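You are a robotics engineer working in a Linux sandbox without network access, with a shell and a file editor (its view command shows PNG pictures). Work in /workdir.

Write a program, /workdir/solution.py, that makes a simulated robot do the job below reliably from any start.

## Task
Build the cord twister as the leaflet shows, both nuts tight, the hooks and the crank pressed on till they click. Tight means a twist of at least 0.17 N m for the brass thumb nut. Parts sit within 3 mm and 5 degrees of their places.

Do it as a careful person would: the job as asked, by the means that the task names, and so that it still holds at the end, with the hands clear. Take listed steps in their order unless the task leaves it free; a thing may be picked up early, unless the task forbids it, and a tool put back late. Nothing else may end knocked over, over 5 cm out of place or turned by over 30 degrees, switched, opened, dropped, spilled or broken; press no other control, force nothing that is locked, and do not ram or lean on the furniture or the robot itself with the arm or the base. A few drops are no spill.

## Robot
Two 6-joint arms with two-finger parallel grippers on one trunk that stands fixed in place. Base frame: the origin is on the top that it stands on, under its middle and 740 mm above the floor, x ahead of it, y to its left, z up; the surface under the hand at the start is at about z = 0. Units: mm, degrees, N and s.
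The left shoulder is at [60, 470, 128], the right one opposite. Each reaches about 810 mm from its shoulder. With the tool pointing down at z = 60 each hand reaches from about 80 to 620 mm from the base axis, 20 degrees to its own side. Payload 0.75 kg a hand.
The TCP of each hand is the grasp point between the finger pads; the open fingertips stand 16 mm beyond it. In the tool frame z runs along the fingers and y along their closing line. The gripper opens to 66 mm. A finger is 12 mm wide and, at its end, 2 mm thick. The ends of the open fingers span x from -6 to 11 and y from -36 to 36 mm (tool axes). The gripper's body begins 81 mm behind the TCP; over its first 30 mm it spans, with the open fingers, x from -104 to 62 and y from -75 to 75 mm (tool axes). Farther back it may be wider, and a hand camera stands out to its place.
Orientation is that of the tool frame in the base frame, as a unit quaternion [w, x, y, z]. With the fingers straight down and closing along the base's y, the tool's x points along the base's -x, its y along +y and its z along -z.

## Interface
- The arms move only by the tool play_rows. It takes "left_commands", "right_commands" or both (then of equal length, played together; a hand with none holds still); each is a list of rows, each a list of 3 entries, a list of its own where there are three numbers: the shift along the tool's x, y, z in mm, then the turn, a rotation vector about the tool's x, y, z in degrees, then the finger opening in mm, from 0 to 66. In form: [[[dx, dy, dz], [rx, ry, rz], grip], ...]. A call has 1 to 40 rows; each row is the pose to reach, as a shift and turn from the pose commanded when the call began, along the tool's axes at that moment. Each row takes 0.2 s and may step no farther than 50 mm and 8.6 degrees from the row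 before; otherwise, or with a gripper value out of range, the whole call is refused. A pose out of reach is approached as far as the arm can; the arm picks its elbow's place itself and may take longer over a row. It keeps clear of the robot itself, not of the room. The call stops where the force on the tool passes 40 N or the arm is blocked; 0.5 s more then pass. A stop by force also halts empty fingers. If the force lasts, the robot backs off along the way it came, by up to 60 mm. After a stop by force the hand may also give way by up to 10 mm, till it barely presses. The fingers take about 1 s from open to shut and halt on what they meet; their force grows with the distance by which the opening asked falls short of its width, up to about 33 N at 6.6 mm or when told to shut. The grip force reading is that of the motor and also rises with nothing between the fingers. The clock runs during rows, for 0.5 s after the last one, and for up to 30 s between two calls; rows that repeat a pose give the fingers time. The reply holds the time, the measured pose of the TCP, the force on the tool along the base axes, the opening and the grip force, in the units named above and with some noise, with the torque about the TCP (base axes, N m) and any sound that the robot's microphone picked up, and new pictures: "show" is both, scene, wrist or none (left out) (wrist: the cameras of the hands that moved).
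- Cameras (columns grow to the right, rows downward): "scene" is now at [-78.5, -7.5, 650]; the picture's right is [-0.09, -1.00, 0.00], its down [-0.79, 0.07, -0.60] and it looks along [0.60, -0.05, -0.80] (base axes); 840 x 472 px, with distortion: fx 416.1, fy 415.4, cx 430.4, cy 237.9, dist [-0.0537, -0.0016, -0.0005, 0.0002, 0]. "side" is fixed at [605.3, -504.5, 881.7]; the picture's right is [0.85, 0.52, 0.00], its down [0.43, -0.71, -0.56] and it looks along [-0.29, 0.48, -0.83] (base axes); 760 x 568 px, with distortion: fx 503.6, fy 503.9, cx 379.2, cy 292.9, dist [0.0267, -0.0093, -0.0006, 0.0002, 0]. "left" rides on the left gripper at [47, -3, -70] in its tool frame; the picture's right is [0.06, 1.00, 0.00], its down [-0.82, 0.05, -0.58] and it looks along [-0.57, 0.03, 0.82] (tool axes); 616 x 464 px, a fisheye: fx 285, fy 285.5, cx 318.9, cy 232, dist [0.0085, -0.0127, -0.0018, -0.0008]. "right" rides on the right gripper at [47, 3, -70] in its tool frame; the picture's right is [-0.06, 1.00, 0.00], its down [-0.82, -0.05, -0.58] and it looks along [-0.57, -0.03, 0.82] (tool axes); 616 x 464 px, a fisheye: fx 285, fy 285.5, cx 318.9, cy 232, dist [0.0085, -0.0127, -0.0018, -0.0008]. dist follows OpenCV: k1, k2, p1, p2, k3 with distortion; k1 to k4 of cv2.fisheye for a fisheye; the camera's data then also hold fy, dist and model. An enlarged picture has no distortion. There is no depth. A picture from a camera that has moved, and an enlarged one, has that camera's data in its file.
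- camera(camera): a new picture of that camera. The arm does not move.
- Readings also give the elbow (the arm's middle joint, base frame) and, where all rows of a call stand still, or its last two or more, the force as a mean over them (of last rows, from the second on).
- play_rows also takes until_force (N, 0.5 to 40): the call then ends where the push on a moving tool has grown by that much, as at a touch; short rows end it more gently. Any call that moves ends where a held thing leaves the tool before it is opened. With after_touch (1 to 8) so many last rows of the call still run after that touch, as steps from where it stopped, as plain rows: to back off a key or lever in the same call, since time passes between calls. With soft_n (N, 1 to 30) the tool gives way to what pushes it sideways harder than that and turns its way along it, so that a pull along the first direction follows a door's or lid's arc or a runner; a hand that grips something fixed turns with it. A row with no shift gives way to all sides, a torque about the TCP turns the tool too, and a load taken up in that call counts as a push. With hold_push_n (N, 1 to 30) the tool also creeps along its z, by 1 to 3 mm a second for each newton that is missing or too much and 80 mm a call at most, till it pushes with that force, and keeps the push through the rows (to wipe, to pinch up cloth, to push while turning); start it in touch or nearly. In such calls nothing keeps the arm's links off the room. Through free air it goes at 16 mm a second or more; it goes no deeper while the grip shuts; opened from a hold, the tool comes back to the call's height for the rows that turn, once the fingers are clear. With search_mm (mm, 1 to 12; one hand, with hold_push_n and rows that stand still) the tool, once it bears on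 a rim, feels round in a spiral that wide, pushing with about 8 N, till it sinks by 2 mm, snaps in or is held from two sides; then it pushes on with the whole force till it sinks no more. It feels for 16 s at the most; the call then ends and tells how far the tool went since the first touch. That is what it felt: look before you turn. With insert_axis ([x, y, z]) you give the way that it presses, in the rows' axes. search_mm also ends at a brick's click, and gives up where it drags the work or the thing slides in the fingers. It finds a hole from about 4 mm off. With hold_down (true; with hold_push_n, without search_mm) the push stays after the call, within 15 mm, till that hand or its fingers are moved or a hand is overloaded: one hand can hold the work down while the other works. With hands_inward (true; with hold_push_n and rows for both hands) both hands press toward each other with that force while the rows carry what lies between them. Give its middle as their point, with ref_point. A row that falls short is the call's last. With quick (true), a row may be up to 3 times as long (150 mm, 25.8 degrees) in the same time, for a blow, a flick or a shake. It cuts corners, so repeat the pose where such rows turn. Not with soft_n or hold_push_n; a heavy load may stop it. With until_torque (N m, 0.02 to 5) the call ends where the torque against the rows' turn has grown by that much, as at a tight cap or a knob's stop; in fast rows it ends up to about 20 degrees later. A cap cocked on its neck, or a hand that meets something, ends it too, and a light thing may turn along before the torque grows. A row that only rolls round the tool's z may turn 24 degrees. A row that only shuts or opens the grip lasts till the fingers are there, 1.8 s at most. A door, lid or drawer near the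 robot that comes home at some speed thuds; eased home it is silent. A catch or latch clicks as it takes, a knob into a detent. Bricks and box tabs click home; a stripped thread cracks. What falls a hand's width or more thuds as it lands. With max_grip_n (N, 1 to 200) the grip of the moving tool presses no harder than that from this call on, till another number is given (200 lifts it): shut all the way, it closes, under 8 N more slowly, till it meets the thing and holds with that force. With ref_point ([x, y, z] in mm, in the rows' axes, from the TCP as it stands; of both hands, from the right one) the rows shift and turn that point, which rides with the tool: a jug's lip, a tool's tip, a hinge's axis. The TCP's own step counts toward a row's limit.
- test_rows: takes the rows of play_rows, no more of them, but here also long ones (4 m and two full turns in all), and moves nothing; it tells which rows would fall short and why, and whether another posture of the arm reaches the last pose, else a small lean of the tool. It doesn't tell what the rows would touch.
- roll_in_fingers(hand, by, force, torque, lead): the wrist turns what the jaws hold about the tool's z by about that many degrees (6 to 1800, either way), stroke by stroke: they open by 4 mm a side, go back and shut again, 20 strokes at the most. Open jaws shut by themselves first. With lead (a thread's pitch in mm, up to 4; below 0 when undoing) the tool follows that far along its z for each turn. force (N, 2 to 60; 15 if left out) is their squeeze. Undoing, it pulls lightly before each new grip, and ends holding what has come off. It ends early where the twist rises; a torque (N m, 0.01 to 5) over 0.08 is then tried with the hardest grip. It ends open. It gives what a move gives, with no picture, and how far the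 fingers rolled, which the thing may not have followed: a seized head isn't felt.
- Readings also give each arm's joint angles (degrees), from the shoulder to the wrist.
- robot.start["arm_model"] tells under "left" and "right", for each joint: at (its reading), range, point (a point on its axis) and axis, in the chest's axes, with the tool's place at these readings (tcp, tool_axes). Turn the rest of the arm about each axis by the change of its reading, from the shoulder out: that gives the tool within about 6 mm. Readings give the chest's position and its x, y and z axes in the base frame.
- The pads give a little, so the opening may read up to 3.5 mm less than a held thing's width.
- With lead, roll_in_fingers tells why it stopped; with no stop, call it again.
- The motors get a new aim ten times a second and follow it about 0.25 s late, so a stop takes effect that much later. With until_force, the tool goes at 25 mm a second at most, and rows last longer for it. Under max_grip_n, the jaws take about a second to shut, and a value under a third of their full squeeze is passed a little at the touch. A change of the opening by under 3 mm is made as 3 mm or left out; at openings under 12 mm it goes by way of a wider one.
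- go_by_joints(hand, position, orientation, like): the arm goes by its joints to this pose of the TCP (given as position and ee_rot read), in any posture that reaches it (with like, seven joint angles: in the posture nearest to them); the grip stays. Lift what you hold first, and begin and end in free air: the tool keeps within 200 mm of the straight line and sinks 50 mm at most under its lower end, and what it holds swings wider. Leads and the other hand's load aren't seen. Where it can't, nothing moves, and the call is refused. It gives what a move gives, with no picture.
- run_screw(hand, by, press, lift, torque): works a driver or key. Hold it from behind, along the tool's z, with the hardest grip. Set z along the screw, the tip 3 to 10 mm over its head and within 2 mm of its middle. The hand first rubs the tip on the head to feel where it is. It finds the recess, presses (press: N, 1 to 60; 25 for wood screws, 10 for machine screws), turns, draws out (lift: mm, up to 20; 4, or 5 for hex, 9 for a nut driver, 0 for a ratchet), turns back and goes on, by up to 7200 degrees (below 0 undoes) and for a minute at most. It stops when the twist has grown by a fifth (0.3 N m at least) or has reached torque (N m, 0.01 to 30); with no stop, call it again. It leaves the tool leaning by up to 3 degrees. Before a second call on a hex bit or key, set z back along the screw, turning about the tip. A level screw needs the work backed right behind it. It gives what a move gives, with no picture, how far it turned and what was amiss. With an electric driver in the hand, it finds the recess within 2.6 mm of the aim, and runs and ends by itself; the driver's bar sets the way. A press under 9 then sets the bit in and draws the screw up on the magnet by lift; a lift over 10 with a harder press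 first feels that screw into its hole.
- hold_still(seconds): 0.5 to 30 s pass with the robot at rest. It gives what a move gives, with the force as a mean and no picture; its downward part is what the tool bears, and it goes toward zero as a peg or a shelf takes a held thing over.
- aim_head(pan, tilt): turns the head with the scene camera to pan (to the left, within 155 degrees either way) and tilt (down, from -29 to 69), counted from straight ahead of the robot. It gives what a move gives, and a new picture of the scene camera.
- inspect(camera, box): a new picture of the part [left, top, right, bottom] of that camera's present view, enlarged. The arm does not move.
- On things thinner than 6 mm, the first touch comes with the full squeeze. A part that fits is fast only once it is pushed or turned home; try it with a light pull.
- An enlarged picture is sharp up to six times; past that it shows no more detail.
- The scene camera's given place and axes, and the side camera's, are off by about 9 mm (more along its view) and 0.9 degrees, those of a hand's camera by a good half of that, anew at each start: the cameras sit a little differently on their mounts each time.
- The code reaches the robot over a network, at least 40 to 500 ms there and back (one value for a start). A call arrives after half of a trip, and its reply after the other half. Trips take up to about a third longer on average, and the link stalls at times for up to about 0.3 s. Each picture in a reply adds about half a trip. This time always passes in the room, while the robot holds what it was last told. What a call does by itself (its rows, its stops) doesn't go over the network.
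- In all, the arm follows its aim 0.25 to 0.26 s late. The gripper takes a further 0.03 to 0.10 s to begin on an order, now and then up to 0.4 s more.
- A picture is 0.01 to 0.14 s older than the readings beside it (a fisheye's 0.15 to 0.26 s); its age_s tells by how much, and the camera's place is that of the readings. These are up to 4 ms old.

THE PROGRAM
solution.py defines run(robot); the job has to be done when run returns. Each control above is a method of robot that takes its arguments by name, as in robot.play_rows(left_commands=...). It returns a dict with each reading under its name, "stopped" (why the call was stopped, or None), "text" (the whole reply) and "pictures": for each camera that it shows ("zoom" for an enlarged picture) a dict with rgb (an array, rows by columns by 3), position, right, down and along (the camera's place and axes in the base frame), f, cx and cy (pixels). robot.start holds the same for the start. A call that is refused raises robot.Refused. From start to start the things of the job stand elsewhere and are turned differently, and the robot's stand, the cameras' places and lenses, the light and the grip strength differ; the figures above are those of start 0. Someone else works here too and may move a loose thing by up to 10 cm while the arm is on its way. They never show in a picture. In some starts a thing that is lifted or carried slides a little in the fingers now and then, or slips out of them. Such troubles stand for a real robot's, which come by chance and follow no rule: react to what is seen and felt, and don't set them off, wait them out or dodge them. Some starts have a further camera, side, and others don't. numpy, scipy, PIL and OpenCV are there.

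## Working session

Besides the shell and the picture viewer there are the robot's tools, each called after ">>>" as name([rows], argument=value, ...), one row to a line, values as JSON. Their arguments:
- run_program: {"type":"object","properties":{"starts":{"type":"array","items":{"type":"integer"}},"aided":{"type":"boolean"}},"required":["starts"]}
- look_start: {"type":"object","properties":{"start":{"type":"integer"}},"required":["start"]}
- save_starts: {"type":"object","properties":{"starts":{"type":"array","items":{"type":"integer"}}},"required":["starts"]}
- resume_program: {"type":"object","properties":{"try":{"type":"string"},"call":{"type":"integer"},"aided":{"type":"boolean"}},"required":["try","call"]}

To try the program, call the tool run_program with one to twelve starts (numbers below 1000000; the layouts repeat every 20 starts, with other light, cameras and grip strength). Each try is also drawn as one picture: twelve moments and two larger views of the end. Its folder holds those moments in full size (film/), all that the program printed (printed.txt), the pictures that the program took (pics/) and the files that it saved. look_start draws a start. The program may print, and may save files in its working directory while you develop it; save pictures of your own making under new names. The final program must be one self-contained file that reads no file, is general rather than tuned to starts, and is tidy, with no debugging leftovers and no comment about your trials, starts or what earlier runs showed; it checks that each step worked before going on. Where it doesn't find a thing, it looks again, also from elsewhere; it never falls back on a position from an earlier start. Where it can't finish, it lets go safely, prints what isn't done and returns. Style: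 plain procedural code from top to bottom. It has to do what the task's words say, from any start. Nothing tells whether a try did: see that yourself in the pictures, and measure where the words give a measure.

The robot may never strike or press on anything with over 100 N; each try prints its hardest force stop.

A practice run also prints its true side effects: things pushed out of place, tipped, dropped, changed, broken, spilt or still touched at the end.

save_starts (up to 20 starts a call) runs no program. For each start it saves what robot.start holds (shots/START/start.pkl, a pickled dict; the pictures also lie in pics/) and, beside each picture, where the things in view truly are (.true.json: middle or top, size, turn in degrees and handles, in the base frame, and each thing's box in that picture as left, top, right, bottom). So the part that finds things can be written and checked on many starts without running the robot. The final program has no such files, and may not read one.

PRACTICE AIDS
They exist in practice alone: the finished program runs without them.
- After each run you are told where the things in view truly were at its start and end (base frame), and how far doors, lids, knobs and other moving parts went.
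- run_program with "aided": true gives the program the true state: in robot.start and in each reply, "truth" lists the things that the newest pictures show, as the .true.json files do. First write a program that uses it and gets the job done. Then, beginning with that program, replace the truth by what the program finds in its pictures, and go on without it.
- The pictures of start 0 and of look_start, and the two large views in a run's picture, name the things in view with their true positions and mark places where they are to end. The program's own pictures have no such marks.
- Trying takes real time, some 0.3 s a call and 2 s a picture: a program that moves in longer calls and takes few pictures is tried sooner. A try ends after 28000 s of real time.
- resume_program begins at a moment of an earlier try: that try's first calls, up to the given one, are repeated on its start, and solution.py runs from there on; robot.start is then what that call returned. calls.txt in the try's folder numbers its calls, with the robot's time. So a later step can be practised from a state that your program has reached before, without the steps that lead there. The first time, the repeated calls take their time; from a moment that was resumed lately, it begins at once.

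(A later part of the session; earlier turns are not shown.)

>>> run_program(starts=[2000,2022,2044,2066,2088,2110,2132,2154,2176,2198])

```text
start 2000: the program ran to its end; ended at 2156 s after 950 calls; force stops 0; side effects: none; picture: runs/046_start2000/film.png
truly, at the start (base frame, mm): cord twister bed middle [339.0, -14.0, 26.0], turned -25.0 degrees; plain white gear middle [384.0, 183.0, 12.0], turned -176.0 degrees; plain white gear middle [309.0, 225.0, 12.0], turned 8.0 degrees; orange hook gear middle [427.0, 367.0, 23.0], turned -110.0 degrees; orange hook gear middle [442.0, 144.0, 20.0], turned -16.0 degrees; orange hook gear middle [413.0, 285.0, 23.0], turned -134.0 degrees; large black gear middle [304.0, 360.0, 23.0], turned 26.0 degrees; cover plate middle [333.0, -371.0, 17.0], turned -5.0 degrees; brass thumb nut middle [410.0, -314.0, 13.0], turned 80.0 degrees; brass thumb nut middle [330.0, -268.0, 13.0], turned -156.0 degrees; red hook middle [306.0, -214.0, 14.0], turned -167.0 degrees; red hook middle [415.0, -196.0, 14.0], turned 34.0 degrees; red hook middle [381.0, -264.0, 14.0], turned 108.0 degrees; black crank middle [229.0, -248.0, 14.0], turned 91.0 degrees; parts board middle [361.0, 279.0, 7.0], turned -91.0 degrees; parts board middle [339.0, -302.0, 10.0], turned -95.0 degrees
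truly, at the end (base frame, mm): cord twister bed middle [338.0, -13.0, 26.0], turned -28.0 degrees; plain white gear middle [352.0, -20.0, 24.0], turned -163.0 degrees; plain white gear middle [298.0, 8.0, 24.0], turned -45.0 degrees; orange hook gear middle [297.0, 38.0, 35.0], turned -177.0 degrees; orange hook gear middle [272.0, -8.0, 35.0], turned -52.0 degrees; orange hook gear middle [325.0, -6.0, 35.0], turned -146.0 degrees; large black gear middle [385.0, -38.0, 35.0], turned -10.0 degrees; cover plate middle [340.0, -15.0, 34.0], turned -28.0 degrees; brass thumb nut middle [439.0, -66.0, 44.0], turned 20.0 degrees; brass thumb nut middle [244.0, 36.0, 44.0], turned 169.0 degrees; red hook middle [272.0, -8.0, 60.0], turned 29.0 degrees; red hook middle [325.0, -6.0, 60.0], turned -178.0 degrees; red hook middle [296.0, 38.0, 60.0], turned 130.0 degrees; black crank middle [375.0, -48.0, 60.0], turned -134.0 degrees; yellow t-shirt middle [362.0, 591.0, 32.0], its own corners (two of the hem, then the upper outer ends) [[441.0, 596.0, 1.0], [369.0, 587.0, 1.0], [312.0, 689.0, 1.0], [417.0, 514.0, 1.0]], the middle of its top edge [278.0, 614.0, 5.0], 20% lying open; parts board middle [339.0, -301.0, 10.0], turned -95.0 degrees
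The cord twister is built.

start 2022: the program ran to its end; ended at 2148 s after 1027 calls; force stops 0; side effects: none; picture: runs/046_start2022/film.png
truly, at the start (base frame, mm): cord twister bed middle [275.0, 29.0, 26.0], turned -105.0 degrees; plain white gear middle [433.0, 313.0, 12.0], turned -53.0 degrees; plain white gear middle [266.0, 234.0, 12.0], turned 75.0 degrees; orange hook gear middle [315.0, 326.0, 23.0], turned -140.0 degrees; orange hook gear middle [411.0, 207.0, 23.0], turned -170.0 degrees; orange hook gear middle [375.0, 343.0, 23.0], turned -101.0 degrees; large black gear middle [255.0, 398.0, 23.0], turned 27.0 degrees; cover plate middle [301.0, -343.0, 17.0], turned -2.0 degrees; brass thumb nut middle [297.0, -265.0, 13.0], turned -108.0 degrees; brass thumb nut middle [355.0, -149.0, 11.0], turned -175.0 degrees; red hook middle [459.0, -203.0, 8.0], turned -168.0 degrees; red hook middle [420.0, -272.0, 14.0], turned 7.0 degrees; red hook middle [284.0, -178.0, 14.0], turned 45.0 degrees; black crank middle [179.0, -199.0, 16.0], turned 147.0 degrees; parts board middle [315.0, 325.0, 7.0], turned -90.0 degrees; leaflet middle [579.0, 15.0, 133.0], turned -91.0 degrees
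truly, at the end (base frame, mm): cord twister bed middle [271.0, 30.0, 26.0], turned -104.0 degrees; plain white gear middle [267.0, 15.0, 24.0], turned 0.0 degrees; plain white gear middle [282.0, 73.0, 24.0], turned 31.0 degrees; orange hook gear middle [275.0, 45.0, 35.0], turned 167.0 degrees; orange hook gear middle [260.0, 95.0, 35.0], turned -164.0 degrees; orange hook gear middle [311.0, 82.0, 35.0], turned -75.0 degrees; large black gear middle [258.0, -22.0, 35.0], turned -25.0 degrees; cover plate middle [269.0, 26.0, 34.0], turned -104.0 degrees; brass thumb nut middle [243.0, -80.0, 44.0], turned -150.0 degrees; brass thumb nut middle [298.0, 133.0, 44.0], turned -146.0 degrees; red hook middle [275.0, 44.0, 60.0], turned -128.0 degrees; red hook middle [311.0, 82.0, 60.0], turned -150.0 degrees; red hook middle [261.0, 95.0, 60.0], turned 69.0 degrees; black crank middle [265.0, -34.0, 60.0], turned -58.0 degrees; parts board middle [314.0, 328.0, 7.0], turned -90.0 degrees; yellow t-shirt middle [312.0, 641.0, 32.0], its own corners (two of the hem, then the upper outer ends) [[391.0, 645.0, 1.0], [319.0, 637.0, 1.0], [262.0, 739.0, 1.0], [367.0, 564.0, 1.0]], the middle of its top edge [228.0, 664.0, 5.0], 20% lying open
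The cord twister is built.

start 2044: the program ran to its end; ended at 1959 s after 1032 calls; force stops 0; side effects: none; picture: runs/046_start2044/film.png
truly, at the start (base frame, mm): cord twister bed middle [316.0, 38.0, 26.0], turned 172.0 degrees; plain white gear middle [382.0, 186.0, 12.0], turned -95.0 degrees; plain white gear middle [332.0, 211.0, 12.0], turned -7.0 degrees; orange hook gear middle [345.0, 403.0, 21.0], turned -89.0 degrees; orange hook gear middle [434.0, 187.0, 23.0], turned -164.0 degrees; orange hook gear middle [519.0, 410.0, 17.0], turned 89.0 degrees; large black gear middle [333.0, 287.0, 23.0], turned -30.0 degrees; cover plate middle [365.0, -385.0, 17.0], turned 0.0 degrees; brass thumb nut middle [460.0, -290.0, 13.0], turned -90.0 degrees; brass thumb nut middle [463.0, -181.0, 7.0], turned -155.0 degrees; red hook middle [316.0, -307.0, 14.0], turned 76.0 degrees; red hook middle [417.0, -313.0, 14.0], turned 93.0 degrees; red hook middle [373.0, -288.0, 14.0], turned -61.0 degrees; black crank middle [176.0, -225.0, 8.0], turned -157.0 degrees; parts board middle [365.0, 275.0, 7.0], turned -90.0 degrees; parts board middle [365.0, -315.0, 10.0], turned -90.0 degrees
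truly, at the end (base frame, mm): cord twister bed middle [315.0, 41.0, 26.0], turned 172.0 degrees; plain white gear middle [300.0, 43.0, 24.0], turned -83.0 degrees; plain white gear middle [360.0, 34.0, 24.0], turned -23.0 degrees; orange hook gear middle [372.0, 7.0, 35.0], turned 112.0 degrees; orange hook gear middle [379.0, 59.0, 35.0], turned 143.0 degrees; orange hook gear middle [330.0, 39.0, 35.0], turned 82.0 degrees; large black gear middle [262.0, 49.0, 35.0], turned -69.0 degrees; cover plate middle [312.0, 42.0, 34.0], turned 172.0 degrees; brass thumb nut middle [420.0, 26.0, 44.0], turned -169.0 degrees; brass thumb nut middle [203.0, 57.0, 44.0], turned 178.0 degrees; red hook middle [379.0, 59.0, 60.0], turned 104.0 degrees; red hook middle [372.0, 7.0, 60.0], turned -74.0 degrees; red hook middle [330.0, 39.0, 60.0], turned 59.0 degrees; black crank middle [268.0, 35.0, 60.0], turned -68.0 degrees; yellow t-shirt middle [362.0, 591.0, 32.0], its own corners (two of the hem, then the upper outer ends) [[441.0, 596.0, 1.0], [369.0, 587.0, 1.0], [312.0, 689.0, 1.0], [417.0, 514.0, 1.0]], the middle of its top edge [278.0, 614.0, 5.0], 20% lying open; parts board middle [365.0, -315.0, 10.0], turned -90.0 degrees
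The cord twister is built.

start 2066: the program ran to its end; ended at 2141 s after 1064 calls; force stops 0; side effects: none; picture: runs/046_start2066/film.png
truly, at the start (base frame, mm): cord twister bed middle [313.0, 45.0, 26.0], turned -158.0 degrees; plain white gear middle [418.0, 310.0, 12.0], turned 147.0 degrees; plain white gear middle [383.0, 230.0, 12.0], turned -144.0 degrees; orange hook gear middle [304.0, 304.0, 23.0], turned 132.0 degrees; orange hook gear middle [443.0, 230.0, 23.0], turned -92.0 degrees; orange hook gear middle [465.0, 378.0, 23.0], turned 37.0 degrees; large black gear middle [301.0, 410.0, 23.0], turned -63.0 degrees; cover plate middle [352.0, -342.0, 17.0], turned 0.0 degrees; brass thumb nut middle [323.0, -272.0, 13.0], turned 171.0 degrees; brass thumb nut middle [503.0, -221.0, 9.0], turned -95.0 degrees; red hook middle [445.0, -150.0, 8.0], turned 15.0 degrees; red hook middle [433.0, -196.0, 14.0], turned -30.0 degrees; red hook middle [514.0, -291.0, 8.0], turned -46.0 degrees; black crank middle [225.0, -221.0, 16.0], turned -135.0 degrees; parts board middle [360.0, 308.0, 7.0], turned -92.0 degrees; parts board middle [352.0, -272.0, 10.0], turned -90.0 degrees
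truly, at the end (base frame, mm): cord twister bed middle [310.0, 51.0, 26.0], turned -157.0 degrees; plain white gear middle [351.0, 68.0, 24.0], turned 158.0 degrees; plain white gear middle [295.0, 45.0, 24.0], turned -142.0 degrees; orange hook gear middle [323.0, 56.0, 35.0], turned 173.0 degrees; orange hook gear middle [376.0, 50.0, 35.0], turned -67.0 degrees; orange hook gear middle [355.0, 98.0, 35.0], turned -36.0 degrees; large black gear middle [260.0, 30.0, 35.0], turned -118.0 degrees; cover plate middle [306.0, 49.0, 34.0], turned -157.0 degrees; brass thumb nut middle [408.0, 92.0, 44.0], turned 149.0 degrees; brass thumb nut middle [205.0, 7.0, 44.0], turned 56.0 degrees; red hook middle [323.0, 56.0, 60.0], turned 92.0 degrees; red hook middle [376.0, 50.0, 60.0], turned -170.0 degrees; red hook middle [355.0, 98.0, 60.0], turned 177.0 degrees; black crank middle [259.0, 16.0, 60.0], turned -93.0 degrees; parts board middle [359.0, 308.0, 7.0], turned -92.0 degrees; yellow t-shirt middle [362.0, 641.0, 32.0], its own corners (two of the hem, then the upper outer ends) [[441.0, 646.0, 1.0], [369.0, 637.0, 1.0], [312.0, 739.0, 1.0], [417.0, 564.0, 1.0]], the middle of its top edge [278.0, 664.0, 5.0], 20% lying open
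The cord twister is built.

start 2088: the program ran to its end; ended at 1891 s after 1022 calls; force stops 0; side effects: none; picture: runs/046_start2088/film.png
truly, at the start (base frame, mm): cord twister bed middle [264.0, -11.0, 26.0], turned -17.0 degrees; plain white gear middle [418.0, 402.0, 10.0], turned 0.0 degrees; plain white gear middle [382.0, 172.0, 12.0], turned 17.0 degrees; orange hook gear middle [400.0, 350.0, 23.0], turned -90.0 degrees; orange hook gear middle [271.0, 284.0, 23.0], turned 19.0 degrees; orange hook gear middle [378.0, 282.0, 23.0], turned -30.0 degrees; large black gear middle [283.0, 349.0, 23.0], turned 18.0 degrees; cover plate middle [315.0, -385.0, 17.0], turned 0.0 degrees; brass thumb nut middle [430.0, -248.0, 13.0], turned -23.0 degrees; brass thumb nut middle [274.0, -201.0, 13.0], turned 30.0 degrees; red hook middle [300.0, -314.0, 14.0], turned -166.0 degrees; red hook middle [332.0, -194.0, 14.0], turned -31.0 degrees; red hook middle [312.0, -276.0, 14.0], turned 74.0 degrees; black crank middle [54.0, -189.0, 8.0], turned -162.0 degrees; leaflet middle [580.0, -13.0, 133.0], turned -90.0 degrees; parts board middle [315.0, 275.0, 7.0], turned -90.0 degrees
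truly, at the end (base frame, mm): cord twister bed middle [263.0, -10.0, 26.0], turned -20.0 degrees; plain white gear middle [278.0, -16.0, 24.0], turned -65.0 degrees; plain white gear middle [221.0, 5.0, 24.0], turned 25.0 degrees; orange hook gear middle [198.0, -14.0, 35.0], turned -172.0 degrees; orange hook gear middle [249.0, -5.0, 35.0], turned 38.0 degrees; orange hook gear middle [216.0, 35.0, 35.0], turned -80.0 degrees; large black gear middle [314.0, -28.0, 35.0], turned -19.0 degrees; cover plate middle [267.0, -10.0, 34.0], turned -20.0 degrees; brass thumb nut middle [163.0, 26.0, 44.0], turned -55.0 degrees; brass thumb nut middle [370.0, -49.0, 44.0], turned 29.0 degrees; red hook middle [216.0, 35.0, 60.0], turned 173.0 degrees; red hook middle [198.0, -14.0, 60.0], turned -135.0 degrees; red hook middle [249.0, -5.0, 60.0], turned -147.0 degrees; black crank middle [324.0, -37.0, 60.0], turned -41.0 degrees; yellow t-shirt middle [312.0, 591.0, 32.0], its own corners (two of the hem, then the upper outer ends) [[391.0, 595.0, 1.0], [319.0, 587.0, 1.0], [263.0, 689.0, 1.0], [367.0, 514.0, 1.0]], the middle of its top edge [228.0, 614.0, 5.0], 20% lying open; parts board middle [315.0, -315.0, 10.0], turned -90.0 degrees
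The cord twister is built.

start 2110: the program ran to its end; ended at 2323 s after 1126 calls; force stops 0; side effects: none; picture: runs/046_start2110/film.png
truly, at the start (base frame, mm): cord twister bed middle [280.0, -13.0, 26.0], turned -36.0 degrees; plain white gear middle [392.0, 403.0, 10.0], turned -167.0 degrees; plain white gear middle [342.0, 227.0, 12.0], turned -179.0 degrees; orange hook gear middle [409.0, 330.0, 23.0], turned 25.0 degrees; orange hook gear middle [287.0, 220.0, 23.0], turned 27.0 degrees; orange hook gear middle [418.0, 213.0, 23.0], turned 12.0 degrees; large black gear middle [267.0, 339.0, 23.0], turned 87.0 degrees; cover plate middle [315.0, -385.0, 17.0], turned 0.0 degrees; brass thumb nut middle [431.0, -182.0, 7.0], turned -156.0 degrees; brass thumb nut middle [263.0, -241.0, 13.0], turned -155.0 degrees; red hook middle [270.0, -280.0, 14.0], turned 139.0 degrees; red hook middle [443.0, -251.0, 14.0], turned 37.0 degrees; red hook middle [375.0, -244.0, 14.0], turned 78.0 degrees; black crank middle [231.0, -297.0, 14.0], turned 157.0 degrees; leaflet middle [570.0, -20.0, 133.0], turned -90.0 degrees; parts board middle [315.0, 275.0, 7.0], turned -90.0 degrees
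truly, at the end (base frame, mm): cord twister bed middle [278.0, -16.0, 26.0], turned -40.0 degrees; plain white gear middle [290.0, -26.0, 24.0], turned 96.0 degrees; plain white gear middle [244.0, 13.0, 24.0], turned -174.0 degrees; orange hook gear middle [215.0, 3.0, 35.0], turned -101.0 degrees; orange hook gear middle [267.0, -7.0, 35.0], turned 16.0 degrees; orange hook gear middle [249.0, 43.0, 35.0], turned -10.0 degrees; large black gear middle [319.0, -51.0, 35.0], turned 58.0 degrees; cover plate middle [281.0, -20.0, 34.0], turned -40.0 degrees; brass thumb nut middle [197.0, 52.0, 44.0], turned 127.0 degrees; brass thumb nut middle [365.0, -90.0, 44.0], turned 140.0 degrees; red hook middle [267.0, -7.0, 60.0], turned -96.0 degrees; red hook middle [249.0, 43.0, 60.0], turned -111.0 degrees; red hook middle [215.0, 3.0, 60.0], turned 113.0 degrees; black crank middle [330.0, -60.0, 60.0], turned -40.0 degrees; yellow t-shirt middle [312.0, 591.0, 32.0], its own corners (two of the hem, then the upper outer ends) [[391.0, 595.0, 1.0], [319.0, 587.0, 1.0], [262.0, 689.0, 1.0], [367.0, 514.0, 1.0]], the middle of its top edge [228.0, 614.0, 5.0], 20% lying open; parts board middle [314.0, -317.0, 10.0], turned -90.0 degrees
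The cord twister is built.

start 2132: the program ran to its end; ended at 1796 s after 973 calls; force stops 1, the hardest at 40 N; side effects: none; picture: runs/046_start2132/film.png
truly, at the start (base frame, mm): cord twister bed middle [360.0, 76.0, 26.0], turned 22.0 degrees; plain white gear middle [438.0, 214.0, 12.0], turned -8.0 degrees; plain white gear middle [470.0, 397.0, 12.0], turned 171.0 degrees; orange hook gear middle [369.0, 439.0, 23.0], turned 81.0 degrees; orange hook gear middle [313.0, 219.0, 23.0], turned -156.0 degrees; orange hook gear middle [312.0, 327.0, 23.0], turned 130.0 degrees; large black gear middle [380.0, 362.0, 23.0], turned -79.0 degrees; cover plate middle [350.0, -350.0, 17.0], turned -6.0 degrees; brass thumb nut middle [490.0, -135.0, 7.0], turned -93.0 degrees; brass thumb nut middle [331.0, -225.0, 13.0], turned -81.0 degrees; red hook middle [435.0, -262.0, 14.0], turned -82.0 degrees; red hook middle [387.0, -173.0, 14.0], turned -178.0 degrees; red hook middle [334.0, -183.0, 14.0], turned 27.0 degrees; black crank middle [252.0, -144.0, 12.0], turned 139.0 degrees; parts board middle [365.0, 325.0, 7.0], turned -90.0 degrees; parts board middle [357.0, -280.0, 10.0], turned -96.0 degrees
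truly, at the end (base frame, mm): cord twister bed middle [356.0, 82.0, 26.0], turned 23.0 degrees; plain white gear middle [371.0, 88.0, 24.0], turned -22.0 degrees; plain white gear middle [315.0, 64.0, 24.0], turned 128.0 degrees; orange hook gear middle [290.0, 83.0, 35.0], turned 23.0 degrees; orange hook gear middle [311.0, 34.0, 35.0], turned 172.0 degrees; orange hook gear middle [343.0, 76.0, 35.0], turned 172.0 degrees; large black gear middle [405.0, 103.0, 35.0], turned -97.0 degrees; cover plate middle [360.0, 83.0, 34.0], turned 23.0 degrees; brass thumb nut middle [461.0, 126.0, 44.0], turned -170.0 degrees; brass thumb nut middle [258.0, 40.0, 44.0], turned -101.0 degrees; red hook middle [290.0, 82.0, 60.0], turned -156.0 degrees; red hook middle [311.0, 34.0, 60.0], turned -135.0 degrees; red hook middle [343.0, 76.0, 60.0], turned -177.0 degrees; black crank middle [417.0, 94.0, 60.0], turned -35.0 degrees; parts board middle [363.0, 325.0, 7.0], turned -90.0 degrees; yellow t-shirt middle [362.0, 641.0, 32.0], its own corners (two of the hem, then the upper outer ends) [[441.0, 646.0, 1.0], [369.0, 637.0, 1.0], [312.0, 739.0, 1.0], [417.0, 564.0, 1.0]], the middle of its top edge [278.0, 664.0, 5.0], 20% lying open
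The cord twister is built.

start 2154: the program ran to its end; ended at 2045 s after 1068 calls; force stops 0; side effects: none; picture: runs/046_start2154/film.png
truly, at the start (base frame, mm): cord twister bed middle [278.0, 53.0, 26.0], turned -4.0 degrees; plain white gear middle [265.0, 235.0, 12.0], turned -69.0 degrees; plain white gear middle [374.0, 213.0, 12.0], turned -124.0 degrees; orange hook gear middle [342.0, 352.0, 23.0], turned 139.0 degrees; orange hook gear middle [421.0, 382.0, 23.0], turned 136.0 degrees; orange hook gear middle [299.0, 145.0, 21.0], turned 176.0 degrees; large black gear middle [257.0, 320.0, 23.0], turned 86.0 degrees; cover plate middle [315.0, -385.0, 17.0], turned 0.0 degrees; brass thumb nut middle [378.0, -186.0, 9.0], turned -113.0 degrees; brass thumb nut middle [372.0, -284.0, 13.0], turned -84.0 degrees; red hook middle [315.0, -318.0, 14.0], turned 109.0 degrees; red hook middle [433.0, -191.0, 8.0], turned 34.0 degrees; red hook middle [292.0, -218.0, 14.0], turned 50.0 degrees; black crank middle [241.0, -307.0, 14.0], turned -106.0 degrees; leaflet middle [576.0, -12.0, 133.0], turned -90.0 degrees; parts board middle [315.0, 275.0, 7.0], turned -90.0 degrees
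truly, at the end (base frame, mm): cord twister bed middle [275.0, 64.0, 26.0], turned -5.0 degrees; plain white gear middle [230.0, 68.0, 24.0], turned -140.0 degrees; plain white gear middle [290.0, 63.0, 24.0], turned -112.0 degrees; orange hook gear middle [260.0, 66.0, 35.0], turned 144.0 degrees; orange hook gear middle [212.0, 44.0, 35.0], turned 26.0 degrees; orange hook gear middle [217.0, 96.0, 35.0], turned -158.0 degrees; large black gear middle [328.0, 60.0, 35.0], turned 76.0 degrees; cover plate middle [279.0, 65.0, 34.0], turned -5.0 degrees; brass thumb nut middle [388.0, 55.0, 44.0], turned -144.0 degrees; brass thumb nut middle [169.0, 73.0, 44.0], turned -99.0 degrees; red hook middle [260.0, 66.0, 60.0], turned -119.0 degrees; red hook middle [217.0, 96.0, 60.0], turned 112.0 degrees; red hook middle [212.0, 44.0, 60.0], turned -157.0 degrees; black crank middle [339.0, 51.0, 60.0], turned -39.0 degrees; yellow t-shirt middle [312.0, 591.0, 32.0], its own corners (two of the hem, then the upper outer ends) [[391.0, 595.0, 1.0], [319.0, 587.0, 1.0], [263.0, 689.0, 1.0], [367.0, 514.0, 1.0]], the middle of its top edge [228.0, 614.0, 5.0], 20% lying open; parts board middle [319.0, -312.0, 10.0], turned -90.0 degrees
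The cord twister is built.

start 2176: the program ran to its end; ended at 2415 s after 1126 calls; force stops 0; side effects: none; picture: runs/046_start2176/film.png
truly, at the start (base frame, mm): cord twister bed middle [309.0, 32.0, 26.0], turned -1.0 degrees; plain white gear middle [359.0, 351.0, 12.0], turned -169.0 degrees; plain white gear middle [408.0, 503.0, 10.0], turned -83.0 degrees; orange hook gear middle [250.0, 353.0, 23.0], turned -23.0 degrees; orange hook gear middle [377.0, 271.0, 23.0], turned -163.0 degrees; orange hook gear middle [435.0, 242.0, 20.0], turned -179.0 degrees; large black gear middle [309.0, 244.0, 21.0], turned 38.0 degrees; cover plate middle [282.0, -298.0, 17.0], turned -1.0 degrees; brass thumb nut middle [275.0, -181.0, 13.0], turned -161.0 degrees; brass thumb nut middle [363.0, -211.0, 13.0], turned -27.0 degrees; red hook middle [484.0, -171.0, 8.0], turned -79.0 degrees; red hook middle [388.0, -123.0, 14.0], turned -116.0 degrees; red hook middle [402.0, -198.0, 14.0], turned 101.0 degrees; black crank middle [165.0, -108.0, 16.0], turned -147.0 degrees; parts board middle [283.0, -228.0, 10.0], turned -91.0 degrees; parts board middle [315.0, 375.0, 7.0], turned -90.0 degrees
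truly, at the end (base frame, mm): cord twister bed middle [309.0, 35.0, 26.0], turned -1.0 degrees; plain white gear middle [264.0, 36.0, 24.0], turned 135.0 degrees; plain white gear middle [324.0, 34.0, 24.0], turned -166.0 degrees; orange hook gear middle [294.0, 36.0, 35.0], turned -4.0 degrees; orange hook gear middle [248.0, 10.0, 35.0], turned 118.0 degrees; orange hook gear middle [249.0, 63.0, 35.0], turned -154.0 degrees; large black gear middle [363.0, 34.0, 35.0], turned 39.0 degrees; cover plate middle [314.0, 36.0, 34.0], turned -1.0 degrees; brass thumb nut middle [423.0, 32.0, 44.0], turned 143.0 degrees; brass thumb nut middle [203.0, 37.0, 44.0], turned -6.0 degrees; red hook middle [294.0, 36.0, 60.0], turned -137.0 degrees; red hook middle [248.0, 10.0, 60.0], turned -147.0 degrees; red hook middle [249.0, 63.0, 60.0], turned 124.0 degrees; black crank middle [356.0, 46.0, 60.0], turned 118.0 degrees; parts board middle [315.0, 375.0, 7.0], turned -90.0 degrees; parts board middle [284.0, -228.0, 10.0], turned -91.0 degrees
The cord twister is built.

start 2198: the program ran to its end; ended at 2002 s after 1065 calls; force stops 1, the hardest at 40 N; side effects: none; picture: runs/046_start2198/film.png
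truly, at the start (base frame, mm): cord twister bed middle [262.0, 29.0, 26.0], turned 11.0 degrees; plain white gear middle [332.0, 192.0, 12.0], turned -23.0 degrees; plain white gear middle [381.0, 343.0, 12.0], turned -82.0 degrees; orange hook gear middle [400.0, 415.0, 22.0], turned 67.0 degrees; orange hook gear middle [272.0, 163.0, 23.0], turned -116.0 degrees; orange hook gear middle [267.0, 238.0, 23.0], turned 74.0 degrees; large black gear middle [305.0, 358.0, 23.0], turned -87.0 degrees; cover plate middle [314.0, -398.0, 17.0], turned -1.0 degrees; brass thumb nut middle [267.0, -181.0, 7.0], turned 176.0 degrees; brass thumb nut middle [255.0, -264.0, 13.0], turned 52.0 degrees; red hook middle [337.0, -302.0, 14.0], turned 56.0 degrees; red hook middle [313.0, -226.0, 14.0], turned -39.0 degrees; red hook middle [465.0, -354.0, 8.0], turned 176.0 degrees; black crank middle [181.0, -250.0, 16.0], turned 178.0 degrees; parts board middle [309.0, 283.0, 7.0], turned -87.0 degrees; leaflet middle [570.0, -20.0, 133.0], turned -90.0 degrees
truly, at the end (base frame, mm): cord twister bed middle [260.0, 34.0, 26.0], turned 11.0 degrees; plain white gear middle [276.0, 36.0, 24.0], turned -4.0 degrees; plain white gear middle [216.0, 25.0, 24.0], turned -94.0 degrees; orange hook gear middle [196.0, 48.0, 35.0], turned 101.0 degrees; orange hook gear middle [206.0, -3.0, 35.0], turned -169.0 degrees; orange hook gear middle [246.0, 31.0, 35.0], turned 98.0 degrees; large black gear middle [313.0, 44.0, 35.0], turned -130.0 degrees; cover plate middle [265.0, 35.0, 34.0], turned 11.0 degrees; brass thumb nut middle [156.0, 14.0, 44.0], turned 169.0 degrees; brass thumb nut middle [372.0, 55.0, 44.0], turned -116.0 degrees; red hook middle [196.0, 48.0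, 60.0], turned -126.0 degrees; red hook middle [206.0, -3.0, 60.0], turned -109.0 degrees; red hook middle [246.0, 31.0, 60.0], turned 16.0 degrees; black crank middle [304.0, 54.0, 60.0], turned 131.0 degrees; yellow t-shirt middle [312.0, 591.0, 32.0], its own corners (two of the hem, then the upper outer ends) [[391.0, 595.0, 1.0], [319.0, 587.0, 1.0], [262.0, 689.0, 1.0], [367.0, 514.0, 1.0]], the middle of its top edge [228.0, 614.0, 5.0], 20% lying open; parts board middle [318.0, -331.0, 10.0], turned -91.0 degrees
The cord twister is built.
```

```bash
cd /workdir; cmp solution.py final_046.py && echo same
```

```text
same
```

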